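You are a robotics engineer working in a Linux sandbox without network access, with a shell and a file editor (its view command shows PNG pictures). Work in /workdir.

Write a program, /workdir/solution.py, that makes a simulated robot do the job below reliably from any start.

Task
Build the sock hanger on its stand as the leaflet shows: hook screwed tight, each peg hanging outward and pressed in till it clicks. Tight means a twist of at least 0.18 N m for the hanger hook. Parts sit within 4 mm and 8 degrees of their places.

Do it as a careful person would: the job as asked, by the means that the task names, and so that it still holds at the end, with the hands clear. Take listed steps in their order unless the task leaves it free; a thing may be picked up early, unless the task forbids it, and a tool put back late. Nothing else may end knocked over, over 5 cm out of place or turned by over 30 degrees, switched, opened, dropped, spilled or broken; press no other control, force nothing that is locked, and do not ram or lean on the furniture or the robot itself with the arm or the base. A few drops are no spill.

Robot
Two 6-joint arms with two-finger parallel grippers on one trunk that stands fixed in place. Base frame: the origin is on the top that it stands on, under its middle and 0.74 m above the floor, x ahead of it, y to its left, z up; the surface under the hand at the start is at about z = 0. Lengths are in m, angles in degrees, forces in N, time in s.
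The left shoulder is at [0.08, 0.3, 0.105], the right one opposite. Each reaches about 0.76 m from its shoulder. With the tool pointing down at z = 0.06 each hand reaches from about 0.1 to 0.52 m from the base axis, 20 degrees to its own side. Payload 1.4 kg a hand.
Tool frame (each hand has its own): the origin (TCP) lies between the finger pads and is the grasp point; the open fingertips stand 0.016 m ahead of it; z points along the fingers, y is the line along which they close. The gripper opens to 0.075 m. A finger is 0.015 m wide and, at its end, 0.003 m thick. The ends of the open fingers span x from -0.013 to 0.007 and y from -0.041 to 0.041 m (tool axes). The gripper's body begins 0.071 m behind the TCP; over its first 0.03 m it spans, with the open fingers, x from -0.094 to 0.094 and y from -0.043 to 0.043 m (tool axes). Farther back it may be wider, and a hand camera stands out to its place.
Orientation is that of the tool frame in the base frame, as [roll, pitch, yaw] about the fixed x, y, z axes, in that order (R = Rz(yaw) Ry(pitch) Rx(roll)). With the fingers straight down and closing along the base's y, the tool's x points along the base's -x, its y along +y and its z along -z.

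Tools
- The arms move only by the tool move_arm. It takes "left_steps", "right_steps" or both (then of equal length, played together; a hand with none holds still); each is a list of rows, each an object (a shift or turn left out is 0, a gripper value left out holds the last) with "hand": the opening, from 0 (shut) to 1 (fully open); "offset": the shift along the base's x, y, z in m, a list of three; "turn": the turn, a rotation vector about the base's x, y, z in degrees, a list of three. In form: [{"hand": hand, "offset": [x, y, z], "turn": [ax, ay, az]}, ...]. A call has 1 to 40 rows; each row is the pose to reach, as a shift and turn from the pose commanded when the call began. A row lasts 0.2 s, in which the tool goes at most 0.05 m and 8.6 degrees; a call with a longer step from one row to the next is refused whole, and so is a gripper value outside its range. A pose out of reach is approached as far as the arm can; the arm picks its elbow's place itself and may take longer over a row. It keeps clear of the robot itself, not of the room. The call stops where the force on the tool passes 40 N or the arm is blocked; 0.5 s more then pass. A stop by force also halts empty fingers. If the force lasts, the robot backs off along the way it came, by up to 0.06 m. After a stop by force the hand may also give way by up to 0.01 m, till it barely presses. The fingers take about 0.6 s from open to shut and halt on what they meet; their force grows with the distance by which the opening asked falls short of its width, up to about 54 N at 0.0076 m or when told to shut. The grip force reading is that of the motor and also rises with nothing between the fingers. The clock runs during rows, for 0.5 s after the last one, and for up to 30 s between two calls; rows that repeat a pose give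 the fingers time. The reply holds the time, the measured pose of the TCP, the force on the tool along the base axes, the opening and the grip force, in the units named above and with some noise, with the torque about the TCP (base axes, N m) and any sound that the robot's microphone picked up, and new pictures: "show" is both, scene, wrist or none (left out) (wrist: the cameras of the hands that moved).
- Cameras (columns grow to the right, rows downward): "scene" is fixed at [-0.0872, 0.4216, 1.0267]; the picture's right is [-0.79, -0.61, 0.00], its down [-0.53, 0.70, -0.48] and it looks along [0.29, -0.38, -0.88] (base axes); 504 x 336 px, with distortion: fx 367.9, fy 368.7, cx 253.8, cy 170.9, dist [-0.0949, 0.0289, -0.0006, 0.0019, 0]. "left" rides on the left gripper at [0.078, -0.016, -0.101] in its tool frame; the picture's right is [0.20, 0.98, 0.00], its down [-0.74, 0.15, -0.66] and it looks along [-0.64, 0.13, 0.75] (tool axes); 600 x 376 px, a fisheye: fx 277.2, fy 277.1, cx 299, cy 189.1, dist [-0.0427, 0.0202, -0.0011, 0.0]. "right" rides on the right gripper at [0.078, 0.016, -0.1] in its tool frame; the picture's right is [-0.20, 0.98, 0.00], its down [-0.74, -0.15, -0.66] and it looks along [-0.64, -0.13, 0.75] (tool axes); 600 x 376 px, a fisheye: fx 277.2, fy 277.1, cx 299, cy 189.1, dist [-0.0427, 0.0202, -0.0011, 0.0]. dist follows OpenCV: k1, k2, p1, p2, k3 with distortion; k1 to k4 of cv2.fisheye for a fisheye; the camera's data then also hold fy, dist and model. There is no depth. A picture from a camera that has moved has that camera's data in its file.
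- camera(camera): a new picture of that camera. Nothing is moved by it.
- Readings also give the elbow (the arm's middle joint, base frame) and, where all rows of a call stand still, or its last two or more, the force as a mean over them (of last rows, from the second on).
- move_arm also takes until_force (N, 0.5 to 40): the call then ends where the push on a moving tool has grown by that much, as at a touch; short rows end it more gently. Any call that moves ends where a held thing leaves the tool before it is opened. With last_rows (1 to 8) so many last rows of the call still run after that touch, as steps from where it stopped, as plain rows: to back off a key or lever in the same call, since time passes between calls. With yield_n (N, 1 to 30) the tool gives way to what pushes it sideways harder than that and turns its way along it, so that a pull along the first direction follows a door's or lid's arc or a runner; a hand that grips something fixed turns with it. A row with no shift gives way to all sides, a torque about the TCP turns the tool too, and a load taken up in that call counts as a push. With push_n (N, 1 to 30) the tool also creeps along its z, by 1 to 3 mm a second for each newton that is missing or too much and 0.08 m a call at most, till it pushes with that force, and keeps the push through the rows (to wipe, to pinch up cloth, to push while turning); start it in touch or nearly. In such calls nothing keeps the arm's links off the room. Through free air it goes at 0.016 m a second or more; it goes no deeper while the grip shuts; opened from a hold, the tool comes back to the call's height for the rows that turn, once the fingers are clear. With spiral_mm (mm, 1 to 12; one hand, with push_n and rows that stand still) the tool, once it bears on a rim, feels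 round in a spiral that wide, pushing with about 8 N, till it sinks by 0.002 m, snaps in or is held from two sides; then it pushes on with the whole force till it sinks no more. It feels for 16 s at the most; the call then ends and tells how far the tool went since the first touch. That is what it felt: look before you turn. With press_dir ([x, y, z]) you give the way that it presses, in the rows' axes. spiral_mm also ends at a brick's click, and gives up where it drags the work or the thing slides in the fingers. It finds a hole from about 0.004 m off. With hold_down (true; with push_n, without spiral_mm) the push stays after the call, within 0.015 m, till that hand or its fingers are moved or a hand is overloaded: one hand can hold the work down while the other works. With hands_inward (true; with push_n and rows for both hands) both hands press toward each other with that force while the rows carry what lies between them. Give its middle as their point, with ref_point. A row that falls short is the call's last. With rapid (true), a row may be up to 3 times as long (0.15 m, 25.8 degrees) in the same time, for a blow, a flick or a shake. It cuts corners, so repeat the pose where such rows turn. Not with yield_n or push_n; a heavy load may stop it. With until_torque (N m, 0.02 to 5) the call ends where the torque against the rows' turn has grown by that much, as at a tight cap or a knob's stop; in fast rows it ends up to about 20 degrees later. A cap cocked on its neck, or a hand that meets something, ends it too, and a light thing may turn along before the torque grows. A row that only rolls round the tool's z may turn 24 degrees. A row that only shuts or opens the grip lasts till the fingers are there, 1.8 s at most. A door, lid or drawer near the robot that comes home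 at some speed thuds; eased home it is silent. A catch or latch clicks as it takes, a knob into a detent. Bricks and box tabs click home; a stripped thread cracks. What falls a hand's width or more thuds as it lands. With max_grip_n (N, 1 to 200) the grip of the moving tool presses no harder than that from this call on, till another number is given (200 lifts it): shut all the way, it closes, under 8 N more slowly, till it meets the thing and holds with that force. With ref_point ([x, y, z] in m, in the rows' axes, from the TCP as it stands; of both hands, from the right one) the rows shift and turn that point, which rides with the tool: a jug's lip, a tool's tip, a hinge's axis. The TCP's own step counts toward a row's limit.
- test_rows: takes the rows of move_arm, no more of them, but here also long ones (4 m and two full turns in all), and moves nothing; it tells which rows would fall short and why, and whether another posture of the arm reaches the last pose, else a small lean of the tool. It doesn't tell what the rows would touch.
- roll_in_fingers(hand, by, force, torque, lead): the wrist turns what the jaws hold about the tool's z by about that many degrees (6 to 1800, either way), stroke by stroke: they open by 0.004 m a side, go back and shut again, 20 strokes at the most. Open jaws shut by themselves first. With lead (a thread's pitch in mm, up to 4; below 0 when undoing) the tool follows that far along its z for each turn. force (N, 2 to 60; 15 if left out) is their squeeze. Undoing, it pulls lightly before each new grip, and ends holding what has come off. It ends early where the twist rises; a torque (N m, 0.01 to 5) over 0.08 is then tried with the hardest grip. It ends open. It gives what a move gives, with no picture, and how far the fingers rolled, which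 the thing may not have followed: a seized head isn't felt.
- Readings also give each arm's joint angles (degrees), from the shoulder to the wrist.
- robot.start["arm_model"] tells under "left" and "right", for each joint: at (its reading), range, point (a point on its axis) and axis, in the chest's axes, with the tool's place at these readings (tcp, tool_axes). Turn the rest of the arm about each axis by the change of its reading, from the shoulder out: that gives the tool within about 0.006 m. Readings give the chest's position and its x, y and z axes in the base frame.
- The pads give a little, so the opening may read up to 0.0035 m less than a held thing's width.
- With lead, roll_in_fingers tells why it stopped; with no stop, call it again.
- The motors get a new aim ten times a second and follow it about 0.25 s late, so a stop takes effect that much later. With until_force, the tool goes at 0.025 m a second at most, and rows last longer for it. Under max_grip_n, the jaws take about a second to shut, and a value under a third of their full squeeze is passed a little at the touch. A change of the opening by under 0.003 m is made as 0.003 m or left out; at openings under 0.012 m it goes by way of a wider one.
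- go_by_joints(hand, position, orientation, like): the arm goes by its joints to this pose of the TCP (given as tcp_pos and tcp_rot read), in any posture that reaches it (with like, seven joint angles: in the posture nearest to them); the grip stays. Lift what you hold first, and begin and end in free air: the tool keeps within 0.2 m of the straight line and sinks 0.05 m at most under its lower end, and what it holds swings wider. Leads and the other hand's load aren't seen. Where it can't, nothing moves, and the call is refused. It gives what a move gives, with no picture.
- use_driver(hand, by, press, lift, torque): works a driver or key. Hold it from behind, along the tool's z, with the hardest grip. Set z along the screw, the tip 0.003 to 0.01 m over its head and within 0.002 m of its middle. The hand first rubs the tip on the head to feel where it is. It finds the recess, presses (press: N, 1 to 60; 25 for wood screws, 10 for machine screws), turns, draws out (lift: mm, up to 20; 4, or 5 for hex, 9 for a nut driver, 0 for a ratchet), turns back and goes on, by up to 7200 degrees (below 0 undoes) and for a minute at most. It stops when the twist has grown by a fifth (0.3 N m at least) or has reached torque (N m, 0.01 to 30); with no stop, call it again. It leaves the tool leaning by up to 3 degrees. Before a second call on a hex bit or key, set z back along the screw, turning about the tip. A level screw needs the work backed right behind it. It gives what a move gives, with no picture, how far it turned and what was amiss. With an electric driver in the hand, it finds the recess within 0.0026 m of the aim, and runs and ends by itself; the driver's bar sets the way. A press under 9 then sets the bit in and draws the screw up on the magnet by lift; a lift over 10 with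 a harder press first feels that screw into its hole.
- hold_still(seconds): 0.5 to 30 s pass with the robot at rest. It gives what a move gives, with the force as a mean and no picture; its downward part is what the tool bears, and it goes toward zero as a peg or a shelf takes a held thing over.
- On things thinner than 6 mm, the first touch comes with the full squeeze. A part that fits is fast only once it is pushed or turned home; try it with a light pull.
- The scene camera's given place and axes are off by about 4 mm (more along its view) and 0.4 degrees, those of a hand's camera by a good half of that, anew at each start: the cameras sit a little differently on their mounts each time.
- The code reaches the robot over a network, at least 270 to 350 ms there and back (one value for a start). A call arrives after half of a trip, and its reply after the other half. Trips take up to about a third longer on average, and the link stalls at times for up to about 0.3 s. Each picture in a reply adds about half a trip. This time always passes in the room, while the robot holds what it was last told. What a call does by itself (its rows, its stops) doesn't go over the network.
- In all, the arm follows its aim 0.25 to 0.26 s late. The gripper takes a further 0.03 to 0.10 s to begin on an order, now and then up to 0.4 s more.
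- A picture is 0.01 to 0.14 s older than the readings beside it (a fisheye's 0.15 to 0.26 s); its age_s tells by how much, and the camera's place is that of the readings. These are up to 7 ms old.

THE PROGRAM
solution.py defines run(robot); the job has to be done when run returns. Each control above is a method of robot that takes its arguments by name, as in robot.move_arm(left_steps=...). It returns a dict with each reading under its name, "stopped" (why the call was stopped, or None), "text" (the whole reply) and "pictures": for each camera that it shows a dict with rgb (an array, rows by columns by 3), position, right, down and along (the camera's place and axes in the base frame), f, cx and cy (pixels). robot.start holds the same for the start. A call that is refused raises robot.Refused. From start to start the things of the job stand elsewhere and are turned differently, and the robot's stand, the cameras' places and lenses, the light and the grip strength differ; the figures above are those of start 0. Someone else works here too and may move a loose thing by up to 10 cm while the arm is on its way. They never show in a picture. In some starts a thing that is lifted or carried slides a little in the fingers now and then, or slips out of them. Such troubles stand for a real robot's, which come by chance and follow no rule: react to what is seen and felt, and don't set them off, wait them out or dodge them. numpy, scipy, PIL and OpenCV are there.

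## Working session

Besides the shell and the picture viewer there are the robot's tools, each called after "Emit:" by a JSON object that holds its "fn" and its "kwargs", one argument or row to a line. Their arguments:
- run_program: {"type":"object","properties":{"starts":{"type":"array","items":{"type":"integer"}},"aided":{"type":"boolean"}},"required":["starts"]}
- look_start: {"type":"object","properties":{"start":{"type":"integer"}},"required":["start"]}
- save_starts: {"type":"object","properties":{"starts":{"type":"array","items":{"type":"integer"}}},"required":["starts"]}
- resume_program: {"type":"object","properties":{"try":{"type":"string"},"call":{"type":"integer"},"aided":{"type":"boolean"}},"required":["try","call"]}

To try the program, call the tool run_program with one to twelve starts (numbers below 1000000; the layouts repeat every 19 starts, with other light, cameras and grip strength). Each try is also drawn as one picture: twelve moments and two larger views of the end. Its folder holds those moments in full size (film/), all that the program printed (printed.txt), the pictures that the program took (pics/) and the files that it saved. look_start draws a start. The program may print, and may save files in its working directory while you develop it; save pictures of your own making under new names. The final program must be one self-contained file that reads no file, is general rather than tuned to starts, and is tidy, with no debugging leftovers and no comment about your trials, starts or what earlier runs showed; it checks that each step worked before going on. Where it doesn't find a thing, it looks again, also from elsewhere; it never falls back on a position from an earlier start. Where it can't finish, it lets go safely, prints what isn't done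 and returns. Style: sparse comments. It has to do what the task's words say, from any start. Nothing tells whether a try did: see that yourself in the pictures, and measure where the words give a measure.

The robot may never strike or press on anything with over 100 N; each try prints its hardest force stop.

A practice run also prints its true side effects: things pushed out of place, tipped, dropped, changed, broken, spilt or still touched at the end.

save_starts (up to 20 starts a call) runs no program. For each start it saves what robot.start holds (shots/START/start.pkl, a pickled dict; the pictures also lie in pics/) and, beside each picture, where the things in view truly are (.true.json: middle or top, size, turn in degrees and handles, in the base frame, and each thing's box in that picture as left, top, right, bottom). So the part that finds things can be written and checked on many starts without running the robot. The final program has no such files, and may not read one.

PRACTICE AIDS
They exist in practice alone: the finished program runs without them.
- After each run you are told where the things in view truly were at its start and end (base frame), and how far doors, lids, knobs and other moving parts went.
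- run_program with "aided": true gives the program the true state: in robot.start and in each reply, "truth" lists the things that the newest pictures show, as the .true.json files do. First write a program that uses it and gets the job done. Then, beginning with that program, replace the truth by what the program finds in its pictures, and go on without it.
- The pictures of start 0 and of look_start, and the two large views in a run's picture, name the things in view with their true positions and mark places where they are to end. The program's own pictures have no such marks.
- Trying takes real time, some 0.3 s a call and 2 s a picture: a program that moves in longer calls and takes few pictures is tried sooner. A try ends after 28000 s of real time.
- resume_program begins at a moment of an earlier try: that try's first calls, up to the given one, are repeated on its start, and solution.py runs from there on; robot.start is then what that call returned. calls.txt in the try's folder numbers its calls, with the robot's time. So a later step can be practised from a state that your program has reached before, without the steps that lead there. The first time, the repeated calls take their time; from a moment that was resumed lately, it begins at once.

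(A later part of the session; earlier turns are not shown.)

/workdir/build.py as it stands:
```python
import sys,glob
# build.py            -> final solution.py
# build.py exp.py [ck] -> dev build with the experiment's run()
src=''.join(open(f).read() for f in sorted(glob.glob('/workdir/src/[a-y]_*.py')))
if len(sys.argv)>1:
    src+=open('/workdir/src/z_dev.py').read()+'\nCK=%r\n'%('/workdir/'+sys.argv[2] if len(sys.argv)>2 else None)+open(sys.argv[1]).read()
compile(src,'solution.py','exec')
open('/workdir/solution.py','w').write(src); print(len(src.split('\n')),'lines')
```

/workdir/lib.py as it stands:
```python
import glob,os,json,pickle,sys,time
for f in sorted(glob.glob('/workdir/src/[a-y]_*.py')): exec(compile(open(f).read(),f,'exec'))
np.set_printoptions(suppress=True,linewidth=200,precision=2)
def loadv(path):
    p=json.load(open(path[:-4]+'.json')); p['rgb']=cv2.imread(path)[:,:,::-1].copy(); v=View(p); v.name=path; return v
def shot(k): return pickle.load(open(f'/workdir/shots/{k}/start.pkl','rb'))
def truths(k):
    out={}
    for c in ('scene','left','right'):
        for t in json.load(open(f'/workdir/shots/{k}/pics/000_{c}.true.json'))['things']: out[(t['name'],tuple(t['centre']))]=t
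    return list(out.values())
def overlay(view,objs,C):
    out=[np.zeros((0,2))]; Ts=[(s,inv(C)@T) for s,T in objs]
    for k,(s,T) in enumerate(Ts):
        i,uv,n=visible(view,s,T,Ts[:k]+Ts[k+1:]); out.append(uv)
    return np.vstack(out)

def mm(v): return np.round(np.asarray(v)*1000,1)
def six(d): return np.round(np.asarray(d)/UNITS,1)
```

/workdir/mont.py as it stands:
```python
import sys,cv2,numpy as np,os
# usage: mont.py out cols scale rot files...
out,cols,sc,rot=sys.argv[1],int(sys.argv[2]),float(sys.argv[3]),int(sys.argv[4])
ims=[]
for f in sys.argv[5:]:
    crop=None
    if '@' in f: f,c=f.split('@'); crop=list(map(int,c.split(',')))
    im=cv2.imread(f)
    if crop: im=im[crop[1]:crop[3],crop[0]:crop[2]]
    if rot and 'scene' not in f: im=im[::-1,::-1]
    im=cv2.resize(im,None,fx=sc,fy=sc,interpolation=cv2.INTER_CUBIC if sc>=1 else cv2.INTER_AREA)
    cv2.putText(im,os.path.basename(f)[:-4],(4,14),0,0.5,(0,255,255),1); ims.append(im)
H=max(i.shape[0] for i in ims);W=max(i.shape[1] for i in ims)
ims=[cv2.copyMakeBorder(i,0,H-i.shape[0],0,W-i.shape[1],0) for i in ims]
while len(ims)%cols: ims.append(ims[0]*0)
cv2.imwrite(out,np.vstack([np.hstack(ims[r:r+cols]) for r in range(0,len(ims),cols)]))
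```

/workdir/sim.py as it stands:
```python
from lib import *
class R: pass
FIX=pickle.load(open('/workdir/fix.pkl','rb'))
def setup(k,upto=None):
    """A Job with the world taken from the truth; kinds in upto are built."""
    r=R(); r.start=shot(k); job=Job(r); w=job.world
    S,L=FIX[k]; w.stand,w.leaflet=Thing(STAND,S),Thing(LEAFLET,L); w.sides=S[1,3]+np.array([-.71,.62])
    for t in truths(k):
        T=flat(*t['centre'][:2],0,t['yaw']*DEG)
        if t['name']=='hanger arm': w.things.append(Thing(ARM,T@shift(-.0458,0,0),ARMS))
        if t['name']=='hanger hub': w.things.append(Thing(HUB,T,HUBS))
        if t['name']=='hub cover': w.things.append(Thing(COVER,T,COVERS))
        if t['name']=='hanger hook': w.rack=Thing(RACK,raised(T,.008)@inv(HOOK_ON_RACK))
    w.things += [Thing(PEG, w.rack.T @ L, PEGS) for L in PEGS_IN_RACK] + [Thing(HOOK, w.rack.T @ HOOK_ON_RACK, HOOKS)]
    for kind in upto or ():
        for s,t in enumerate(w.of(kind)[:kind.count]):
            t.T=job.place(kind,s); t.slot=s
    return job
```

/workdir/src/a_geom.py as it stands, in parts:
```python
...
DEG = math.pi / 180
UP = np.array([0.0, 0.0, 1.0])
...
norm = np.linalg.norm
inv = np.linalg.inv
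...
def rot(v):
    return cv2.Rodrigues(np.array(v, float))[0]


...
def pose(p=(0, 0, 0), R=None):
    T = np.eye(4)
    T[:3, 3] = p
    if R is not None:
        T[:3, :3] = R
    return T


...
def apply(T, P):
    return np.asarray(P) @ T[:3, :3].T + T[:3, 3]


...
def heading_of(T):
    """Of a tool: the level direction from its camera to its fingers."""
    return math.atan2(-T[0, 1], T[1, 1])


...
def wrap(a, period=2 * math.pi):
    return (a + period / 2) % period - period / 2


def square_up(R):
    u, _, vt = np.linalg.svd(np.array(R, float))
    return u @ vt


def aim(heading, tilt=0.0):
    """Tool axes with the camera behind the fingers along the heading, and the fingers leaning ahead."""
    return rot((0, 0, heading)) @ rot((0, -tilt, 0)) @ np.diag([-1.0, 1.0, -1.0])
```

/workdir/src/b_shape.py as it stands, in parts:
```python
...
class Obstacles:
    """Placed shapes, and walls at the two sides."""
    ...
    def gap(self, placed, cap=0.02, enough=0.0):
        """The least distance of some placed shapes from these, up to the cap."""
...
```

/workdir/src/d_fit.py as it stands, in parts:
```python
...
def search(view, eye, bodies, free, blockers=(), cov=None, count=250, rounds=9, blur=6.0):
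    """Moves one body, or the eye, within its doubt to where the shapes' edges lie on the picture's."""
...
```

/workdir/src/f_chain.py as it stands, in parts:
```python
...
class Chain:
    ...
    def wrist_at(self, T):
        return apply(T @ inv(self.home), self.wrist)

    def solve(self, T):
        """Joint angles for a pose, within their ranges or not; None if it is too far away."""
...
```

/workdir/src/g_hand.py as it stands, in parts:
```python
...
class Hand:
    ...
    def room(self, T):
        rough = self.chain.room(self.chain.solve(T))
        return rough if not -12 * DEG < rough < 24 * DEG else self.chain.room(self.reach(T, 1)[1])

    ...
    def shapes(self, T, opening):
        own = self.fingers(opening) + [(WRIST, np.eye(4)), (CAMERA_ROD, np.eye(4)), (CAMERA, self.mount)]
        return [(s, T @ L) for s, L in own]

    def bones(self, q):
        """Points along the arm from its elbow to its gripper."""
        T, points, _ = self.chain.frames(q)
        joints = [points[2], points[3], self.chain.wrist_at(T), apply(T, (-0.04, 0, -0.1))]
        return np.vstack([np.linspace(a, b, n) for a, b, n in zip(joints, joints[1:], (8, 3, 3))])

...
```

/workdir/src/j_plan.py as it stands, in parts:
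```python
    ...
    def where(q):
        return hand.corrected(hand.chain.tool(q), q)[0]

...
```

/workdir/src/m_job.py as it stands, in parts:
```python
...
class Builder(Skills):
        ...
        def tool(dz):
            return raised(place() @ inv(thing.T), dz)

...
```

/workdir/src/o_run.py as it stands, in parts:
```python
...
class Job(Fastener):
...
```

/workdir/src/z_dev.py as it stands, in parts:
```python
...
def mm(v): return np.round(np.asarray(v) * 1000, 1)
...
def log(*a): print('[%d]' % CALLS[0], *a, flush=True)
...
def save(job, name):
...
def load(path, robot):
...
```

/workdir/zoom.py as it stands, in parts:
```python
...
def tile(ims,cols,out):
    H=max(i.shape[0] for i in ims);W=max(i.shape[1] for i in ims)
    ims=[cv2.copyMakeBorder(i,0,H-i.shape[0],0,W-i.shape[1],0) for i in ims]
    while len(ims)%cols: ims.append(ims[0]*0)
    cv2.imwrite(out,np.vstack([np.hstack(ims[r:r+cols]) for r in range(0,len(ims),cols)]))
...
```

View /workdir/runs/020_start32/film.png

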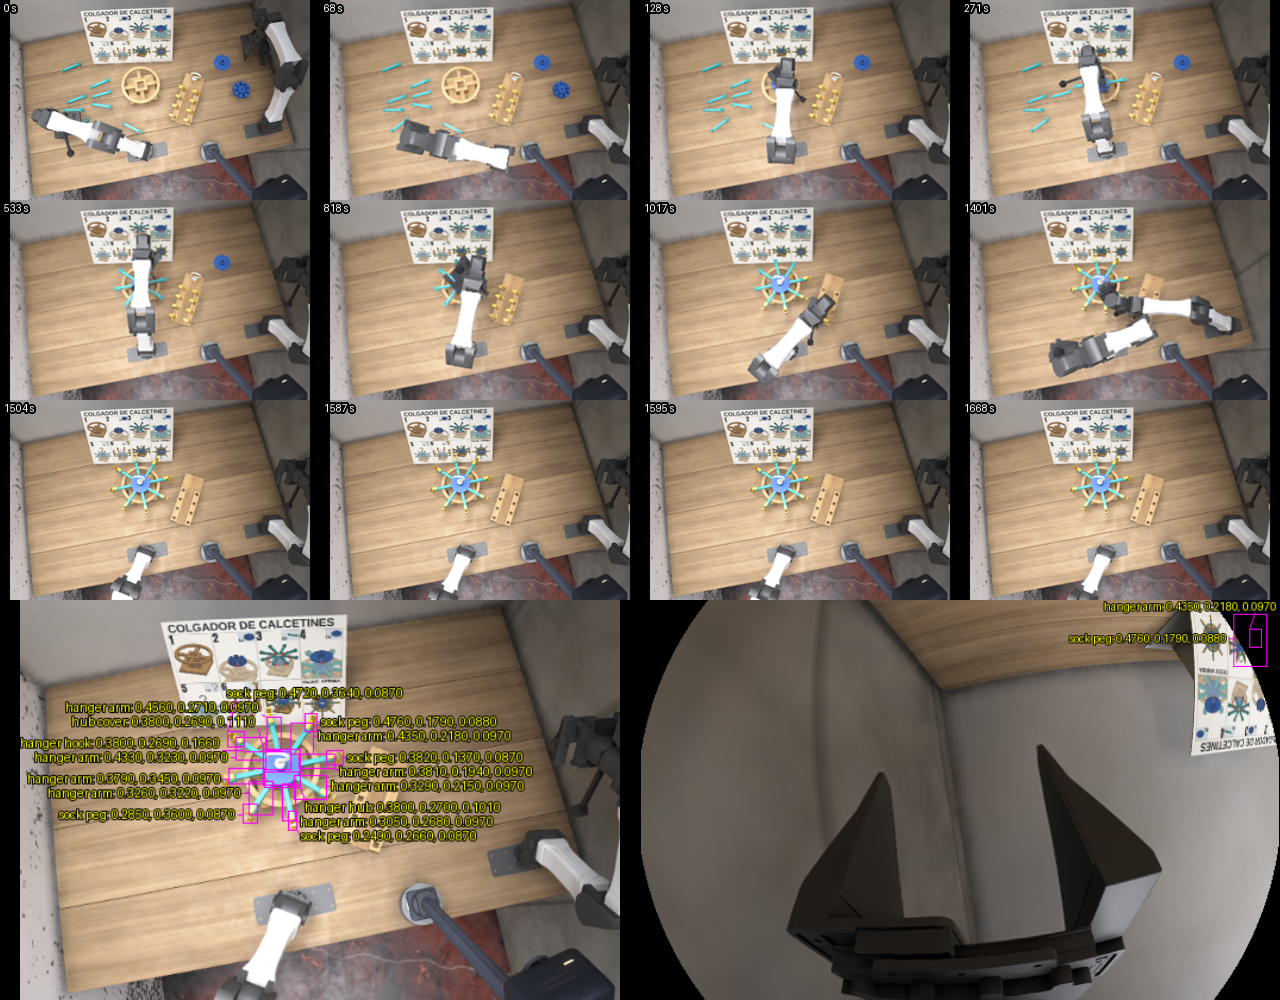

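```bash
cd /workdir && cat > exp/p1.py <<'EOF'
# probe the self-collision model
def run(robot):
    job=Job(robot); H=job.hands; rng=np.random.default_rng(5); out=[]; t0=time.time()
    def rq(h,near=None):
        while True:
            b=h.chain.base
            if near is None: p=np.array([rng.uniform(.25,.5),rng.uniform(-.15,.4)*np.sign(rng.random()-.3),rng.uniform(.09,.25)])
            elif near is 'own': p=b*[1,1,0]+rot(UP*rng.uniform(-1.5,1.5))@(rng.uniform(.02,.2),0,rng.uniform(.005,.2))
            else: p=near+rng.uniform(-1,1,3)*(.16,.16,.06)
            way=math.atan2(*(p-b)[1::-1]); T=pose(p,aim(way+rng.uniform(-110,110)*DEG,rng.uniform(-15,70)*DEG)); q=h.chain.solve(T)
            if h.chain.room(q)>1*DEG: return q
    def rows(h,Q):
        fix=inv(h.chain.tool(h.q))@h.read
        return h.rows([h.chain.tool(q)@fix for q in Q],0.0 if shut else 0.075)
    def around(h,q,ok):
        for _ in range(300):
            f=q+rng.standard_normal(6)*rng.uniform(8,25)*DEG
            if h.chain.room(f)>2*DEG and h.chain.tool(f)[2,3]>.0 and ok(f): return f
    n=0
    while time.time()-t0<420 and n<700:
        shut=rng.random()<.7; a=int(rng.random()<.5); A,B=H[a],H[1-a]
        if n%3<2:
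            qa=rq(A); ba=A.bones(qa); d=lambda q: cdist(B.bones(q),ba).min()
            for _ in range(200):
                qb=rq(B,A.chain.tool(qa)[:3,3])
                if .04<d(qb)<.09: break
            else: continue
            f=around(B,qb,lambda q:d(q)>.21)
            if f is None: continue
            QA=list(np.linspace(A.q,qa,7)[1:])+[qa]*20; QB=list(np.linspace(B.q,f,7)[1:])+list(np.linspace(f,qb,21)[1:])
        else:
            qb=rq(B,'own'); f=around(B,qb,lambda q:norm((B.chain.tool(q)[:3,3]-B.chain.base)[:2])>.24)
            if f is None: continue
            QA=[A.q]*26; QB=list(np.linspace(B.q,f,7)[1:])+list(np.linspace(f,qb,21)[1:])
        try: r=robot.test_rows(**{A.name+'_steps':rows(A,QA),B.name+'_steps':rows(B,QB)})
        except robot.Refused as e: print('refused',e); n+=1; continue
        if n<6: print(n,'%.1f'%(time.time()-t0),{k:v for k,v in r.items() if k!='pictures'})
        out.append((n%3<2,a,shut,np.array(QA),np.array(QB),r['text'])); n+=1
    pickle.dump(out,open('probe.pkl','wb')); print(len(out),time.time()-t0)
EOF
sed -i "s/near is 'own'/isinstance(near,str)/" exp/p1.py; python3 build.py exp/p1.py
```

```text
2366 lines
```

Emit:
{"fn": "run_program", "kwargs": {
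  "starts": [0]
}}

```text
start 0: the program ran to its end; ended at 136 s after 293 calls; force stops 0; side effects: none; picture: runs/021_start0/film.png
truly, at the start (base frame, m): hanger hub middle [0.234, -0.458, 0.031], turned -65.0 degrees; hub cover middle [0.383, -0.424, 0.009], turned -115.0 degrees; hanger arm middle [0.144, 0.115, 0.008], turned -81.0 degrees; hanger arm middle [0.218, 0.207, 0.008], turned -100.0 degrees; hanger arm middle [0.342, 0.169, 0.008], turned -70.0 degrees; hanger arm middle [0.405, 0.166, 0.008], turned -101.0 degrees; hanger arm middle [0.198, 0.368, 0.008], turned -78.0 degrees; hanger arm middle [0.281, 0.329, 0.008], turned -69.0 degrees; hanger arm middle [0.385, 0.335, 0.008], turned -87.0 degrees; hanger arm middle [0.495, 0.372, 0.008], turned -112.0 degrees; hanger hook middle [0.448, -0.275, 0.054], turned -89.0 degrees; sock peg middle [0.218, -0.234, 0.042], turned -89.0 degrees; sock peg middle [0.268, -0.233, 0.042], turned -89.0 degrees; sock peg middle [0.318, -0.232, 0.042], turned -89.0 degrees; sock peg middle [0.368, -0.231, 0.042], turned -89.0 degrees; sock peg middle [0.219, -0.306, 0.042], turned -89.0 degrees
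truly, at the end (base frame, m): hanger hub middle [0.234, -0.458, 0.031], turned -65.0 degrees; hub cover middle [0.383, -0.424, 0.009], turned -115.0 degrees; hanger arm middle [0.144, 0.115, 0.008], turned -81.0 degrees; hanger arm middle [0.218, 0.207, 0.008], turned -100.0 degrees; hanger arm middle [0.342, 0.169, 0.008], turned -70.0 degrees; hanger arm middle [0.405, 0.166, 0.008], turned -101.0 degrees; hanger arm middle [0.198, 0.368, 0.008], turned -78.0 degrees; hanger arm middle [0.281, 0.329, 0.008], turned -69.0 degrees; hanger arm middle [0.385, 0.335, 0.008], turned -87.0 degrees; hanger arm middle [0.495, 0.372, 0.008], turned -112.0 degrees; hanger hook middle [0.448, -0.275, 0.054], turned -89.0 degrees; sock peg middle [0.218, -0.234, 0.042], turned -89.0 degrees; sock peg middle [0.268, -0.233, 0.042], turned -89.0 degrees; sock peg middle [0.318, -0.232, 0.042], turned -89.0 degrees; sock peg middle [0.368, -0.231, 0.042], turned -89.0 degrees; sock peg middle [0.219, -0.306, 0.042], turned -89.0 degrees
0 0.6 {'stopped': None, 'text': 'right hand would fall short: row 24, 25, 26 (row 24: the arm would meet the other arm; short by 0.016 m and 1.0 degrees; no clear posture reaches the last pose from here)', 'right hand would fall short': 'row 24, 25, 26 (row 24: the arm would meet the other arm; short by 0.016 m and 1.0 degrees; no clear posture reaches the last pose from here)'}
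1 1.6 {'stopped': None, 'text': 'left hand would fall short: row 23, 24, 25, 26 (row 23: the arm would meet the other arm; short by 0.015 m and 2.0 degrees; no clear posture reaches the last pose from here; it does with the tool turned by [-12.0, -9.0, 0.0] degrees about the base axes)', 'left hand would fall short': 'row 23, 24, 25, 26 (row 23: the arm would meet the other arm; short by 0.015 m and 2.0 degrees; no clear posture reaches the last pose from here; it does with the tool turned by [-12.0, -9.0, 0.0] degrees about the base axes)'}
2 2.2 {'stopped': None, 'text': 'every row is in reach', 'every row is in reach': ''}
3 3.8 {'stopped': None, 'text': 'left hand would fall short: row 16, 17, 18, 19, 20, 21, 22, 23, 24, 25, 26 (row 16: the arm would meet the other arm; short by 0.019 m and 1.0 degrees; no clear posture reaches the last pose from here)', 'left hand would fall short': 'row 16, 17, 18, 19, 20, 21, 22, 23, 24, 25, 26 (row 16: the arm would meet the other arm; short by 0.019 m and 1.0 degrees; no clear posture reaches the last pose from here)'}
4 5.3 {'stopped': None, 'text': 'left hand would fall short: row 16, 17, 18, 19, 20, 21, 22, 23, 24, 25, 26 (row 16: the arm would meet the other arm; short by 0.012 m and 1.0 degrees; another posture of the arm reaches the last pose)', 'left hand would fall short': 'row 16, 17, 18, 19, 20, 21, 22, 23, 24, 25, 26 (row 16: the arm would meet the other arm; short by 0.012 m and 1.0 degrees; another posture of the arm reaches the last pose)'}
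5 6.1 {'stopped': None, 'text': 'every row is in reach', 'every row is in reach': ''}
293 420.5350515842438
```

```bash
cd /workdir && cat > t42.py <<'EOF'
from sim import *
import re,collections
job=setup(0); H=job.hands
D=pickle.load(open('runs/021_start0/probe.pkl','rb'))
S=[]; cnt=collections.Counter()
for two,a,shut,QA,QB,text in D:
    m=re.search(r'\(row (\d+): ([^;]*);',text); A,B=H[a],H[1-a]
    why=m.group(2) if m else 'ok'; k=int(m.group(1))-1 if m else 26
    cnt[two,why,k<6]+=1
    if k<7 or text.count('would fall short')>1 and 0: continue
    S.append((two,a,shut,QA,QB,k,why))
if __name__=='__main__':
    for k,v in sorted(cnt.items()): print(k,v)
    rows=[]
    for two,a,shut,QA,QB,k,why in S:
        if two and 'other arm' in why:
            A,B=H[a],H[1-a]; r=[]
            for j in (k-1,k):
                d=cdist(A.bones(QA[j]),B.bones(QB[j])); i=np.unravel_index(d.argmin(),d.shape)
                g=Obstacles(A.shapes(A.chain.tool(QA[j]),0 if shut else .075)).gap(B.shapes(B.chain.tool(QB[j]),0 if shut else .075),.1,-1)
                r+=[round(d.min()*1000),round(g*1000)]
            rows.append(r+list(map(int,i)))
    for r in sorted(rows,key=lambda r:-r[2])[:45]: print(r,end=' ')
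    print(); print(np.percentile([r[2] for r in rows],[0,10,25,50,75,90,100]))
EOF
python3 t42.py
```

```text
(False, 'joint 6 at its end (1 is at the shoulder)', True) 1
(False, 'ok', False) 62
(False, "the arm would meet the robot's body", False) 31
(False, "the arm would meet the robot's body", True) 3
(True, 'joint 4 at its end (1 is at the shoulder)', True) 2
(True, 'ok', False) 4
(True, "the arm can't take that pose from this posture", True) 3
(True, 'the arm would meet the other arm', False) 159
(True, 'the arm would meet the other arm', True) 15
(True, "the arm would meet the robot's body", False) 2
(True, "the arm would meet the robot's body", True) 11
[226, 68, 213, 57, 10, 13] [221, 27, 210, 19, 7, 12] [213, 53, 201, 43, 12, 13] [203, 48, 188, 31, 7, 13] [211, 71, 188, 54, 5, 13] [198, 40, 181, 29, 7, 13] [196, 57, 180, 47, 7, 13] [194, 49, 179, 38, 7, 13] [193, 35, 179, 25, 9, 13] [185, 100, 177, 100, 12, 1] [195, 34, 175, 17, 7, 13] [183, 27, 174, 22, 13, 12] [184, 61, 170, 47, 7, 13] [193, 34, 170, 26, 7, 13] [184, 28, 169, 17, 7, 13] [183, 45, 168, 34, 7, 13] [189, 25, 168, 6, 7, 13] [174, 37, 166, 33, 10, 13] [182, 42, 166, 29, 7, 13] [181, 27, 165, 27, 7, 13] [187, 100, 165, 86, 4, 13] [178, 44, 164, 37, 9, 13] [180, 33, 164, 29, 6, 13] [176, 18, 163, 14, 10, 13] [176, 59, 163, 54, 7, 13] [170, 23, 159, 18, 7, 13] [172, 27, 155, 25, 10, 13] [167, 48, 154, 36, 10, 13] [166, 30, 154, 21, 7, 13] [163, 14, 154, 3, 9, 13] [178, 13, 153, 4, 7, 13] [167, 40, 152, 30, 5, 13] [168, 34, 152, 28, 7, 13] [162, 35, 152, 26, 7, 13] [169, 46, 151, 31, 7, 13] [164, 15, 151, 8, 7, 10] [165, 12, 150, 10, 10, 13] [161, 96, 150, 86, 2, 13] [171, 6, 150, -8, 7, 13] [164, 63, 149, 54, 5, 13] [170, 64, 148, 46, 7, 13] [160, 1, 147, -6, 9, 12] [164, 84, 146, 68, 5, 13] [169, 22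, 146, 15, 7, 13] [156, 30, 145, 24, 7, 13] 
[ 48.   84.2 104.  119.  149.  168.  213. ]
```

```bash
cd /workdir && cat > exp/p1.py.new <<'EOF'
EOF
rm exp/p1.py.new; cat > t43.py <<'EOF'
from t42 import *
from scipy.optimize import minimize
def frames(h,q):
    T,p,a=h.chain.frames(q); w=h.chain.wrist_at(T); out=[]
    for A,B in ((p[1],p[2]),(p[2],p[3]),(p[3],w)):
        x=(B-A)/norm(B-A); out.append(pose(A,square_up(np.array([x,a[1],np.cross(x,a[1])]).T)))
    y=a[1]; base=pose(h.chain.base*[1,1,0],square_up(np.array([np.cross(y,UP),y,UP]).T))
    T=T.copy()
    if h.name=='left': T[:3,1]*=-1
    return np.array([base]+out+[T])
# link,x,y,z,r, opening factor
SP=[(0,0,0,25,50,0),(0,10,0,95,50,0)]+[(1,x,0,0,42,0) for x in (0,55,110,165,215,264)]+[(2,x,0,z,40,0) for x,z in ((0,0),(55,20),(105,20),(155,10),(205,5),(252,0))]+[(3,42,0,0,40,0),(3,83,0,0,42,0)]\
 +[(4,-44,0,-135,40,0),(4,-44,25,-85,32,0),(4,-44,-25,-85,32,0),(4,-75,0,-80,30,0),(4,-10,0,-80,30,0),(4,78,16,-112,28,0),(4,35,8,-120,22,0)]\
 +[(4,x,s*y,z,r,s) for s in (1,-1) for x,y,z,r in ((-25,10,-48,25),(-9,3,-18,18),(0,0,5,12))]
SP=np.array(SP,float); L=SP[:,0].astype(int); X0=SP[:,1:5].copy()
data=[]
for n,(two,a,shut,QA,QB,k,why) in enumerate(S):
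    if not(why=='ok' or 'meet' in why): continue
    A,B=H[a],H[1-a]
    for j,y in [(j,0) for j in range(max(6,k-5),k)]+[(j,1) for j in (k,k+1) if j<26]:
        kind='other' in why
        data.append((n,frames(A,QA[j]),frames(B,QB[j]),0 if shut else .0375,y*kind,y*(not kind),y))
FA=np.array([d[1] for d in data])[:,L]; FB=np.array([d[2] for d in data])[:,L]; O=np.array([d[3] for d in data]); Y2=np.array([d[4] for d in data]); Y1=np.array([d[5] for d in data]); Y=np.array([d[6] for d in data]); N=np.array([d[0] for d in data])
OWN=(L[:,None]>=3)&((L[None]==0)|((L[None]==1)&(SP[None,:,1]<170)))
def model(X,grad=None):
    P=np.tile(X[None,:,:3],(len(O),1,1)); P[:,:,1]+=SP[:,5]*O[:,None]*1000
    a=np.einsum('nsij,nsj->nsi',FA[:,:,:3,:3],P)+FA[:,:,:3,3]*1000; b=np.einsum('nsij,nsj->nsi',FB[:,:,:3,:3],P)+FB[:,:,:3,3]*1000
    out=[]
    for u,FU,mask in ((a,FA,None),(b,FB,OWN)):
        v=b[:,:,None]-u[:,None]; d=norm(v,axis=3)+1e-9; g=d-X[:,3][:,None]-X[:,3][None]
        if mask is not None: g=np.where(mask,g,999)
        m=g.min((1,2)); w=np.exp(-(g-m[:,None,None])/3); s=w.sum((1,2)); out.append((m,m-3*np.log(s),w/s[:,None,None],v/d[...,None],FU))
    return out
def loss(x,use):
    X=x.reshape(-1,4); f=0; G=np.zeros_like(X)
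    for (m,g,w,e,FU),y,valid in zip(model(X),(Y2,Y1),(Y1==0,Y2==0)):
        sg=np.where(y>0,1,-1); z=sg*g/3; c=use*valid*np.where(y>0,2,1)
        f+=(c*np.logaddexp(0,z)).sum(); dg=c*sg/3/(1+np.exp(-np.clip(z,-50,50))); W=w*dg[:,None,None]
        G[:,3]-=W.sum((0,2))+W.sum((0,1)); We=W[...,None]*e
        G[:,:3]+=np.einsum('nsij,nsi->sj',FB[:,:,:3,:3],We.sum(2))-np.einsum('nsij,nsi->sj',FU[:,:,:3,:3],We.sum(1))
    D=X-X0; D[:,3]-=8; sig=np.array([8,6,8,7.])
    return f+.5*((D/sig)**2).sum(),(G+D/sig**2).ravel()
def fit(use): return minimize(loss,(X0+[0,0,0,8]).ravel(),args=(use,),jac=True,method='L-BFGS-B',options=dict(maxiter=60)).x.reshape(-1,4)
def report(X,use):
    (m2,*_),(m1,*_)=model(X); first=np.r_[False,(Y[1:]>0)&(Y[:-1]==0)]; last=np.r_[first[1:],False]
    for nm,m,y in (('other',m2,Y2),('own',m1,Y1)):
        print(nm,'first fail',np.percentile(m[use&first&(y>0)],[0,10,50,75,90,95,100]),'ok',np.percentile(m[use&(Y==0)&np.r_[(y[1:]>0),False]],[0,5,25,50,100]),'all ok min',m[use&(Y==0)].min())
if __name__=='__main__':
    report(X0+[0,0,0,8],N>=0)
    for f in range(2):
        X=fit(N%2==f); report(X,N%2!=f)
    X=fit(N>=0); report(X,N>=0); np.save('spheres.npy',X)
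    for l,x,x0 in zip(L,X,X0): print(l,np.round(x),x0)
EOF
time python3 t43.py
```

```text
other first fail [-65.32 -50.05 -14.77   4.06  21.23  34.66  65.63] ok [-66.36 -52.86 -24.94  -5.62  78.57] all ok min -66.36288350824891
own first fail [-32.29 -25.44 -18.14  -2.99  13.31  81.94 211.17] ok [-28.88 -22.76 -15.12 -11.33 206.77] all ok min -29.892161350279203
other first fail [-33.52 -23.35 -11.2    2.48   8.14  14.08  38.89] ok [-26.09 -20.9  -10.11  -1.94  43.58] all ok min -26.25770543595836
own first fail [-14.55  -7.17   2.84   6.59  13.97  46.67 168.56] ok [-11.54  -4.86   4.15  10.34 165.56] all ok min -11.544093264400011
other first fail [-42.09 -22.75  -4.36   9.53  17.74  19.66  39.11] ok [-38.82 -14.14  -3.64   4.58  48.58] all ok min -38.81972426428424
own first fail [-16.17 -10.61   2.51   5.64  15.    30.92  63.81] ok [-11.44  -8.33   1.21   9.59  64.14] all ok min -21.746297648047175
other first fail [-22.03 -13.51  -6.43  -1.67   1.69   3.7   13.91] ok [-9.19 -5.89  0.1   4.17 28.6 ] all ok min -10.458422849114037
own first fail [-16.    -6.32  -2.23   0.16   2.29  34.17  73.3 ] ok [-5.55 -1.91  1.4   4.5  73.74] all ok min -5.553563883708186
0 [ 0. -0. 25. 58.] [ 0.  0. 25. 50.]
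0 [12.  3. 97. 60.] [10.  0. 95. 50.]
1 [-6. -1. -1. 52.] [ 0.  0.  0. 42.]
1 [55. -3.  6. 44.] [55.  0.  0. 42.]
1 [108.  -1.   1.  50.] [110.   0.   0.  42.]
1 [197.   1. -89.  67.] [165.   0.   0.  42.]
1 [215.   0.  -0.  50.] [215.   0.   0.  42.]
1 [266.   7.   2.  60.] [264.   0.   0.  42.]
2 [-0.  0.  0. 48.] [ 0.  0.  0. 40.]
2 [44. 19. 34. 63.] [55.  0. 20. 40.]
2 [110.  -0.  41.  49.] [105.   0.  20.  40.]
2 [157.   5.  14.  42.] [155.   0.  10.  40.]
2 [199.   0.   1.  43.] [205.   0.   5.  40.]
2 [243.  -1.   6.  49.] [252.   0.   0.  40.]
3 [ 7. -0. -7. 55.] [42.  0.  0. 40.]
3 [71.  2. 51. 45.] [83.  0.  0. 42.]
4 [ -43.    3. -153.   40.] [ -44.    0. -135.   40.]
4 [ -4.  52. -76.  11.] [-44.  25. -85.  32.]
4 [-83. -57. -65.  11.] [-44. -25. -85.  32.]
4 [-83.  47. -62.   7.] [-75.   0. -80.  30.]
4 [ -6.  -2. -78.   8.] [-10.   0. -80.  30.]
4 [  88.   20. -103.    7.] [  78.   16. -112.   28.]
4 [  29.    3. -107.   10.] [  35.    8. -120.   22.]
4 [  4.  26. -59.   8.] [-25.  10. -48.  25.]
4 [  2.   1. -12.   4.] [ -9.   3. -18.  18.]
4 [-17. -21.  12.   5.] [ 0.  0.  5. 12.]
4 [ -8. -31. -51.  11.] [-25. -10. -48.  25.]
4 [  0.  -5. -16.   4.] [ -9.  -3. -18.  18.]
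4 [ 6. 42.  7. 11.] [ 0.  0.  5. 12.]
real	0m49.176s
user	0m45.828s
sys	0m3.643s
```

```bash
cd /workdir && cat > t44.py <<'EOF'
from t42 import *
def seg(P,a,b):
    s=np.clip((P-a)@(b-a)/((b-a)@(b-a)),0,1); return norm(P-a-s[:,None]*(b-a),axis=1).min()*1000
def parts(h,q,o):
    T,p,a=h.chain.frames(q); sh=h.shapes(T,o); w=h.chain.wrist_at(T)
    pts=lambda k: np.vstack([apply(sh[i][1],sh[i][0].probes) for i in k])
    return dict(fing=pts([0,1,2,3]),body=apply(T,[(x,y,z) for x in (-.092,.007) for y in (-.045,.045) for z in (-.1,-.062)]),cam=pts([5,6]),wrist=np.linspace(w,apply(T,(-.044,0,-.1)),5),w1=np.linspace(p[3],w,4),fore=np.linspace(p[2],p[3],12),upper=np.linspace(p[1],p[2],12)),p
if __name__=='__main__':
  print('fing body cam wrist : to base | to upper')
  for two,a,shut,QA,QB,k,why in S:
    if 'body' in why:
        B=H[1-a]; out=''
        P,p=parts(B,QB[k],0 if shut else .075); b=B.chain.base*[1,1,0]
        print([round(seg(P[n],b,p[1])) for n in ('fing','body','cam','wrist')],[round(seg(P[n],p[1],p[2])) for n in ('fing','body','cam','wrist')],np.round(QB[k]/DEG),mm(B.chain.tool(QB[k])[:3,3]-b))
  m=[]
  for two,a,shut,QA,QB,k,why in S:
    for j in range(6,k):
        B=H[1-a]; P,p=parts(B,QB[j],0 if shut else .075); b=B.chain.base*[1,1,0]
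        if not two: m.append([round(seg(P[n],b,p[1])) for n in ('fing','body','cam','wrist')]+[round(seg(P[n],p[1],p[2])) for n in ('fing','body','cam','wrist')])
  print('ok minima',np.min(m,0))
EOF
python3 t44.py
```

```text
fing body cam wrist : to base | to upper
[66, 82, 101, 145] [66, 82, 101, 145] [ 94. -28. 144.  56.  93. -55.] [  34.4 -150.5   44.9]
[138, 142, 46, 190] [138, 142, 40, 190] [ 50. -20. 136.  54. 116.   7.] [161.4  86.4  68.8]
[87, 79, 93, 109] [87, 81, 93, 109] [ -13.  -24.  150.   62.   65. -109.] [127.9   2.8   8.2]
[123, 125, 47, 178] [123, 125, 33, 178] [-41. -37. 137.  56.  88.  -9.] [126.9 112.1  93.6]
[52, 47, 49, 113] [52, 47, 34, 113] [ 13. -44. 147.  65.  88.  24.] [92.4 44.9 55. ]
[68, 59, 26, 119] [68, 59, 25, 119] [-47. -31. 152.  54.  84.  19.] [95.4 56.5 17.8]
[303, 321, 357, 373] [227, 227, 265, 260] [110. -10.  80.  79. 121. 108.] [-64.  315.5 313.5]
[85, 69, 94, 114] [85, 70, 94, 114] [-22. -26. 146.  70. 121. 110.] [90.1 90.9 33.5]
[119, 111, 35, 173] [119, 111, 35, 173] [-30. -46. 141.  52.  64. -33.] [176.7 -45.1 107.5]
[138, 127, 43, 179] [138, 127, 43, 179] [-46. -40. 147.  36.  94. -17.] [ 130.7 -169.9   78. ]
[79, 82, 132, 140] [79, 68, 112, 136] [-18. -34. 132.  86.  85.  57.] [ 95.7 -24.1 115.7]
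[134, 136, 35, 180] [134, 136, 31, 180] [-32. -20. 140.  50.  87.   0.] [148.1  82.7  39.4]
[69, 36, 33, 83] [69, 36, 33, 83] [ 91. -72. 159.  66. 149.  85.] [119.  -97.6  80.1]
[86, 90, 43, 155] [86, 90, 39, 155] [ 17. -40. 144.  54.  97. -25.] [161.1   9.9  75. ]
[82, 62, 88, 127] [82, 62, 88, 127] [-20. -23. 146.  60.  95. -53.] [89.  84.4 28.8]
[130, 111, 46, 169] [130, 111, 46, 169] [ 25. -59. 148.  39.  59. -32.] [147.4 142.8 135.9]
[46, 51, 70, 121] [46, 51, 32, 121] [ -9. -30. 142.  72.  87.  20.] [83.5 10.  61.3]
[89, 63, 41, 123] [89, 63, 42, 123] [-82. -40. 156.  44.  72. -40.] [  45.9 -142.3   15.2]
[140, 132, 38, 187] [140, 132, 38, 187] [-34. -33. 142.  43.  74. -18.] [184.2 -85.6  73.6]
[151, 142, 44, 185] [151, 142, 44, 185] [-37. -73. 146.  37.  64.  -8.] [187.  -53.8 196.1]
[93, 90, 67, 163] [93, 90, 26, 163] [ 95. -51. 133.  72. 111.  -4.] [  53.6 -113.1  138.4]
[60, 61, 43, 127] [60, 61, 43, 127] [-83. -55. 149.  57.  65. -50.] [  57.8 -137.5   75.8]
[411, 389, 316, 412] [373, 346, 290, 315] [ 85.  27.  96.  22.  92. -22.] [ 61.1 481.6  42.4]
[131, 134, 38, 177] [131, 133, 34, 177] [-44. -33. 139.  55. 110.  11.] [  85.1 -151.3   84.7]
[40, 54, 76, 117] [40, 54, 75, 117] [-72. -48. 149.  60.  75.  43.] [104.9 -92.5  68.2]
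[75, 58, 103, 124] [75, 58, 103, 124] [  9. -42. 141.  75.  71. -90.] [117.4 -31.8  79.4]
[135, 121, 37, 179] [135, 121, 37, 179] [-53. -31. 145.  40.  74. -24.] [143.3 139.8  50.9]
[140, 140, 36, 185] [140, 140, 35, 185] [ 30. -39. 140.  48. 102.   6.] [178.1 -70.2  93.9]
[55, 47, 63, 120] [55, 47, 56, 120] [-13. -50. 144.  68. 101.  41.] [104.4 -28.5  76.4]
[50, 65, 86, 130] [50, 64, 30, 130] [-88. -21. 137.  77.  87.  13.] [ 21.9 -72.4  73.8]
[121, 114, 34, 165] [121, 114, 34, 165] [  7. -29. 147.  42.  93.  12.] [173.4  22.3  31.3]
[96, 109, 59, 162] [96, 105, 28, 160] [-23. -50. 133.  75.  61. -31.] [119.7  15.3 134.6]
[71, 67, 107, 118] [71, 67, 106, 118] [ 25. -39. 140.  80. 105. 103.] [104.3  47.2  78.5]
ok minima [49 40 25 88 49 40 24 88]
```

```bash
cd /workdir && ls runs/020_start28/ov | grep -E "^01[78].*jpg" | tr '\n' ' '; ls runs/020_start28/film | tr '\n' ' '; python3 mont.py /tmp/m.png 3 0.5 0 runs/020_start28/ov/017[6-9]_*.jpg runs/020_start28/ov/018*.jpg; python3 - <<'EOF'
from sim import *
r=[]
for k in range(19):
    for t in truths(k):
        r.append((round(min(norm(np.array(t['centre'][:2])-(.06,s*.3)) for s in (1,-1))*1000),k,t['name'],t['yaw']))
print(sorted(r)[:10])
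EOF
```

```text
0170_left.jpg 0171_left.jpg 0174_left.jpg 0176_left.jpg 0178_left.jpg 0186_left.jpg 0187_left.jpg 0189_left.jpg 00_0s.png 01_19s.png 02_43s.png 03_74s.png 04_99s.png 05_129s.png 06_183s.png 07_235s.png 08_298s.png 09_384s.png 10_504s.png 11_602s.png [(91, 9, 'hanger arm', -90.0), (111, 7, 'hanger arm', -88.0), (112, 16, 'hanger arm', -121.0), (114, 18, 'hanger arm', -65.0), (117, 11, 'hanger arm', -118.0), (124, 18, 'sock peg', -101.0), (127, 11, 'sock peg', -97.0), (128, 3, 'hanger arm', -105.0), (133, 14, 'hanger arm', -110.0), (135, 9, 'sock peg', -92.0)]
```

View /workdir/runs/020_start28/film.png

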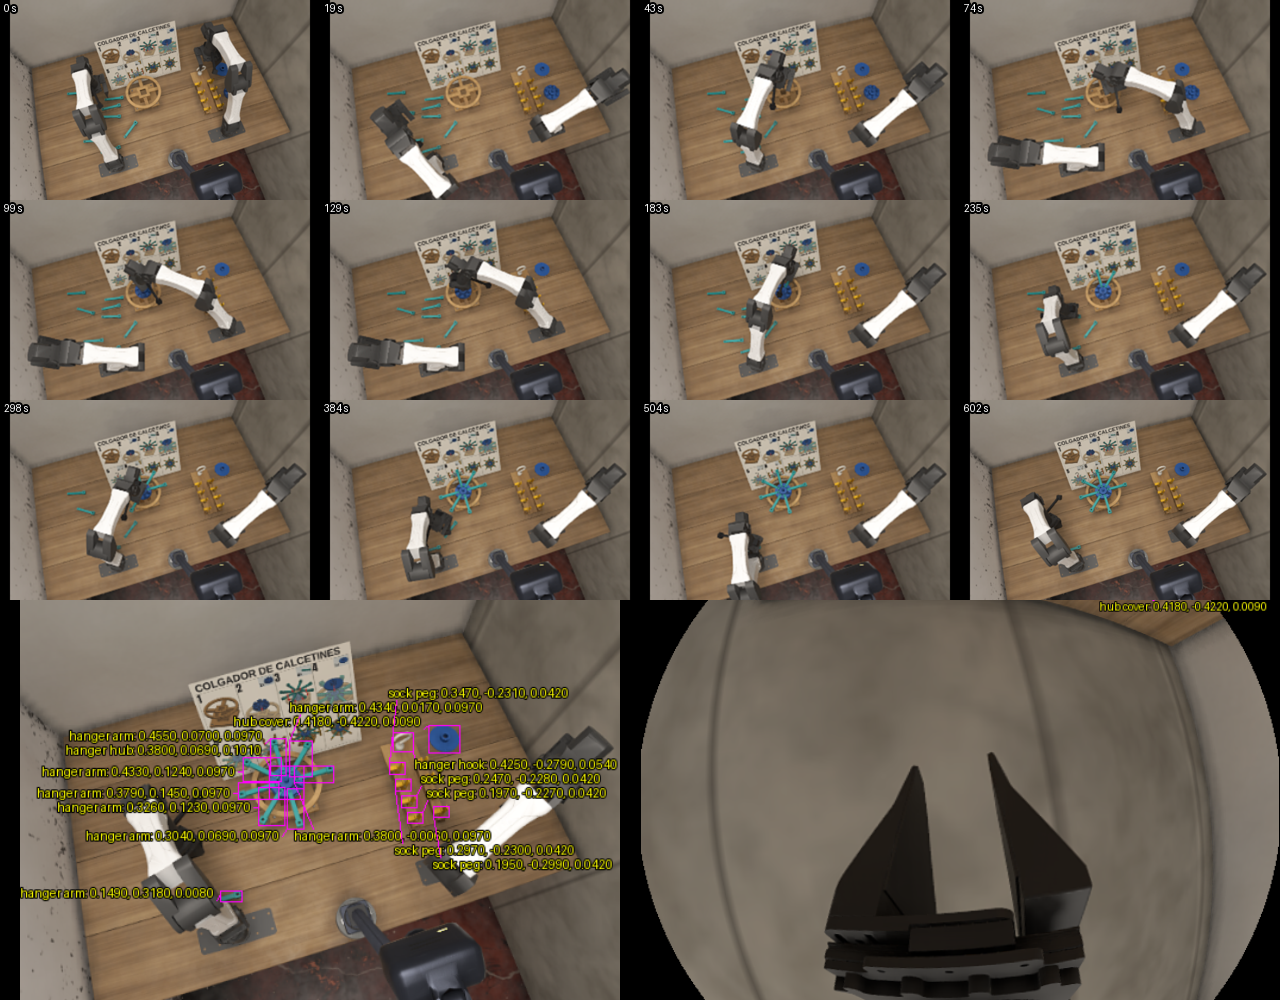

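```bash
cd /workdir && cat > exp/p2.py <<'EOF'
# probe the own-body model
def run(robot):
    job=Job(robot); H=job.hands; rng=np.random.default_rng(6); out=[]; t0=time.time()
    while time.time()-t0<330 and len(out)<600:
        a=int(rng.random()<.5); h=H[a]; b=h.chain.base*[1,1,0]; way=rng.uniform(-.8,.8); z=rng.choice([rng.uniform(.012,.05),rng.uniform(.05,.14)]); op=rng.choice([.025,.055,.075])
        R=aim(way+rng.uniform(-115,115)*DEG,rng.uniform(-25,40)*DEG)@rot((rng.choice([0,0,rng.uniform(-25,25)])*DEG,0,0))
        Ts=[pose(b+rot(UP*way)@(r,0,z),R) for r in np.arange(.22,.05,-.005)[:33]]; Q=[h.chain.solve(T) for T in Ts]
        ok=np.array([h.chain.room(q)>.5*DEG for q in Q])
        if not ok[6]: continue
        k0=int(np.argmax(ok)); k1=k0+(int(np.argmin(ok[k0:])) if not ok[k0:].all() else len(ok)-k0)
        Q=Q[k0:k1]
        if k1<14: continue
        Q=list(np.linspace(h.q,Q[0],7)[1:-1])+Q+[Q[0]]
        fix=inv(h.chain.tool(h.q))@h.read
        r=robot.test_rows(**{h.name+'_steps':h.rows([h.chain.tool(q)@fix for q in Q],op)})
        out.append((a,op,np.array(Q),r['text']))
    pickle.dump(out,open('probe.pkl','wb')); print(len(out),time.time()-t0)
EOF
python3 build.py exp/p2.py
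```

```text
2344 lines
```

Emit:
{"fn": "run_program", "kwargs": {
  "starts": [0]
}}

```text
start 0: the program ran to its end; ended at 99 s after 322 calls; force stops 0; side effects: none; picture: runs/022_start0/film.png
truly, at the start (base frame, m): hanger hub middle [0.234, -0.458, 0.031], turned -65.0 degrees; hub cover middle [0.383, -0.424, 0.009], turned -115.0 degrees; hanger arm middle [0.144, 0.115, 0.008], turned -81.0 degrees; hanger arm middle [0.218, 0.207, 0.008], turned -100.0 degrees; hanger arm middle [0.342, 0.169, 0.008], turned -70.0 degrees; hanger arm middle [0.405, 0.166, 0.008], turned -101.0 degrees; hanger arm middle [0.198, 0.368, 0.008], turned -78.0 degrees; hanger arm middle [0.281, 0.329, 0.008], turned -69.0 degrees; hanger arm middle [0.385, 0.335, 0.008], turned -87.0 degrees; hanger arm middle [0.495, 0.372, 0.008], turned -112.0 degrees; hanger hook middle [0.448, -0.275, 0.054], turned -89.0 degrees; sock peg middle [0.218, -0.234, 0.042], turned -89.0 degrees; sock peg middle [0.268, -0.233, 0.042], turned -89.0 degrees; sock peg middle [0.318, -0.232, 0.042], turned -89.0 degrees; sock peg middle [0.368, -0.231, 0.042], turned -89.0 degrees; sock peg middle [0.219, -0.306, 0.042], turned -89.0 degrees
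truly, at the end (base frame, m): hanger hub middle [0.234, -0.458, 0.031], turned -65.0 degrees; hub cover middle [0.383, -0.424, 0.009], turned -115.0 degrees; hanger arm middle [0.144, 0.115, 0.008], turned -81.0 degrees; hanger arm middle [0.218, 0.207, 0.008], turned -100.0 degrees; hanger arm middle [0.342, 0.169, 0.008], turned -70.0 degrees; hanger arm middle [0.405, 0.166, 0.008], turned -101.0 degrees; hanger arm middle [0.198, 0.368, 0.008], turned -78.0 degrees; hanger arm middle [0.281, 0.329, 0.008], turned -69.0 degrees; hanger arm middle [0.385, 0.335, 0.008], turned -87.0 degrees; hanger arm middle [0.495, 0.372, 0.008], turned -112.0 degrees; hanger hook middle [0.448, -0.275, 0.054], turned -89.0 degrees; sock peg middle [0.218, -0.234, 0.042], turned -89.0 degrees; sock peg middle [0.268, -0.233, 0.042], turned -89.0 degrees; sock peg middle [0.318, -0.232, 0.042], turned -89.0 degrees; sock peg middle [0.368, -0.231, 0.042], turned -89.0 degrees; sock peg middle [0.219, -0.306, 0.042], turned -89.0 degrees
322 330.8607120513916
```

```bash
cd /workdir && cat > t45.py <<'EOF'
from t44 import *
import matplotlib
EOF
python3 -c "import matplotlib" 2>&1; cat > t45.py <<'EOF'
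from t44 import *
D2=pickle.load(open('runs/022_start0/probe.pkl','rb')); S2=[]; cnt=collections.Counter()
for a,op,Q,text in D2:
    m=re.search(r'\(row (\d+): ([^;]*);',text); why=m.group(2) if m else 'ok'; k=int(m.group(1))-1 if m else len(Q)-1
    cnt[why,k<6]+=1
    if k>=6 and (why=='ok' or 'body' in why): S2.append((a,op,Q,k,why!='ok'))
if __name__=='__main__':
    print(cnt); rows=[]
    for a,op,Q,k,bad in S2:
        h=H[a]; q=Q[k if bad else k-1]; P,p=parts(h,q,op); b=h.chain.base*[1,1,0]; T=h.chain.tool(q); way=math.atan2(*(T[:3,3]-b)[1::-1])
        d=[round(min(seg(P[n],b,p[1]),seg(P[n],p[1],p[2]))) for n in ('fing','body','cam','wrist')]
        rows.append((round(wrap(heading_of(T)-way)/DEG)*(1 if a else -1),round(T[2,3]*1000),round(norm((T[:3,3]-b)[:2])*1000),round(op*1000),*d,int(bad)))
    rows=np.array(sorted(rows)); bad=rows[rows[:,-1]>0]
    print('heading z r op fing body cam wrist')
    for r in bad[::3]: print(r[:-1],end=' ')
    print(); print('ok',[ (r[0],r[4],r[5],r[6]) for r in rows[rows[:,-1]==0].tolist() if r[5]<80])
EOF
python3 t45.py
```

```text
Traceback (most recent call last):
  File "<string>", line 1, in <module>
    import matplotlib
ModuleNotFoundError: No module named 'matplotlib'
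Counter({("the arm would meet the robot's body", False): 283, ('ok', False): 39})
heading z r op fing body cam wrist
[-113   82  125   25   67   79  118  125] [-105   93  120   55   54   75  110  125] [-101   29  135   25   77   78   97  116] [-100   43  130   25   74   69   96  118] [-98  25 150  25  97  88 112 141] [-94 107 120  75  45  69 111 128] [-92  42 125  75  48  63  96 122] [-89  29 125  75  45  69  92 111] [-87  47 105  25  65  62 106 128] [-84  22 125  55  57  63  87 117] [-82  89 105  55  49  60  92 133] [-81  48 115  55  53  60  96 130] [-80  48 125  25  69  62  94 115] [-78  87 110  55  53  64  98 137] [-73  34 135  25  74  67  92 122] [-72 106 105  25  64  68 108 142] [-70  46 125  25  66  57  89 126] [-66  49  95  55  51  65 101 141] [-65  15  80  75  36  45  44 117] [-65  46 125  55  51  56  84 125] [-62 128 100  55  52  78 103 156] [-56  19 135  25  56  32  41  74] [-55  28 125  55  48  48  65 115] [-53  15 125  75  32  28  43  79] [-51  42 130  25  58  48  62 115] [-48  13 120  55  39  29  48  85] [-44 120  90  75  45  71  76 147] [-41  84  85  75  41  66  46 139] [-38  13  90  55  63  69  30 134] [-34  26 110  75  41  29  33  95] [-33  43  65  55  36  54  17 119] [-32  36 100  55  68  68  32 134] [-31  46 110  75  45  46  32 105] [-30  72 100  25  43  44  39 107] [-28  15 155  75  91  76  25 126] [-27  55 115  25  57  59  17 115] [-26  17 150  75 105  99  25 153] [-24  78  90  55  42  47  31 107] [-21  22  85  25  65  83  27 143] [-19 109  70  55  41  73  35 134] [-16  44  90  55  68  81  29 142] [-14  84 130  75  88  89  30 148] [-13 109  70  75  46  83  34 142] [ -9 112  65  25  38  74  25 129] [ -3  40 160  75 129 132  35 178] [ -2  65 150  55 123 129  34 179] [  0  22 120  25 106 123  32 173] [  1  35 155  75 125 127  35 174] [  1 111 155  75 125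 128  37 179] [  3  82 110  25  85 106  28 161] [  5  60 110  25  88 106  28 162] [  8  62 195  55 140 136  37 188] [  9  28 190  55 122 107  27 121] [ 10  55 205  75 142 134  39 183] [ 13  85 210  75 140 132  39 184] [ 16  14 195  75 136 122  37 168] [ 17  38 195  75 136 128  35 184] [ 20 119 115  55  81  95  30 162] [ 24  24 190  75 124 115  41 172] [ 25  84  85  55  50  82  27 148] [ 30  38 120  55  91  97  30 166] [ 33  24 155  25  83  63  44 123] [ 33  82 135  25  78  75  39 144] [ 34  57 145  75  98 100  35 169] [ 35  27 135  25 100  97  39 165] [ 37  45 100  55  65  78  54 154] [ 39  95  95  55  46  55  48 128] [ 44  17 120  55  83  86  41 155] [ 46  27  75  25  49  56  43 131] [ 49  82  95  75  46  67  42 143] [ 51 112 100  25  63  77  61 154] [ 55  37 110  75  43  52  59 123] [ 57 123 100  55  52  75  84 153] [ 59  19 120  75  46  62  87 122] [ 60  48 110  75  47  58  62 134] [ 64  59 145  75  44  57  79 121] [ 65  81 145  75  43  59  83 124] [ 66  67 130  75  46  61  95 131] [ 68  89 110  25  63  63  90 139] [ 69 101 115  55  50  60  98 134] [ 73  24 125  55  52  59  80 106] [ 74  19 115  25  62  53  58 121] [ 75  61 130  25  71  62  97 122] [ 79  23 125  25  68  61  84 110] [ 80  47 130  55  55  62  83 127] [ 81  18 125  75  45  63  84 109] [ 86  34 120  55  52  59  89 119] [ 90  15 140  25  86  73  97 130] [ 92  65 120  75  41  63 104 122] [ 96 128 105  55  57  79 122 138] [101  31 130  55  58  71  92 113] [104  27 130  75  45  77  93 109] [106  38 135  25  74  80 104 117] [111 110 110  55  56  83 118 128] [114  42 140  55  58  72 107 116] 
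ok [(-103, 53, 60, 89), (-95, 73, 70, 112), (-90, 76, 72, 109), (-67, 46, 79, 118), (-64, 58, 74, 111), (-55, 70, 77, 104), (-33, 65, 70, 71), (-29, 67, 71, 70), (-25, 76, 75, 61), (32, 75, 74, 51), (46, 71, 72, 77), (56, 54, 68, 81), (79, 58, 69, 114)]
```

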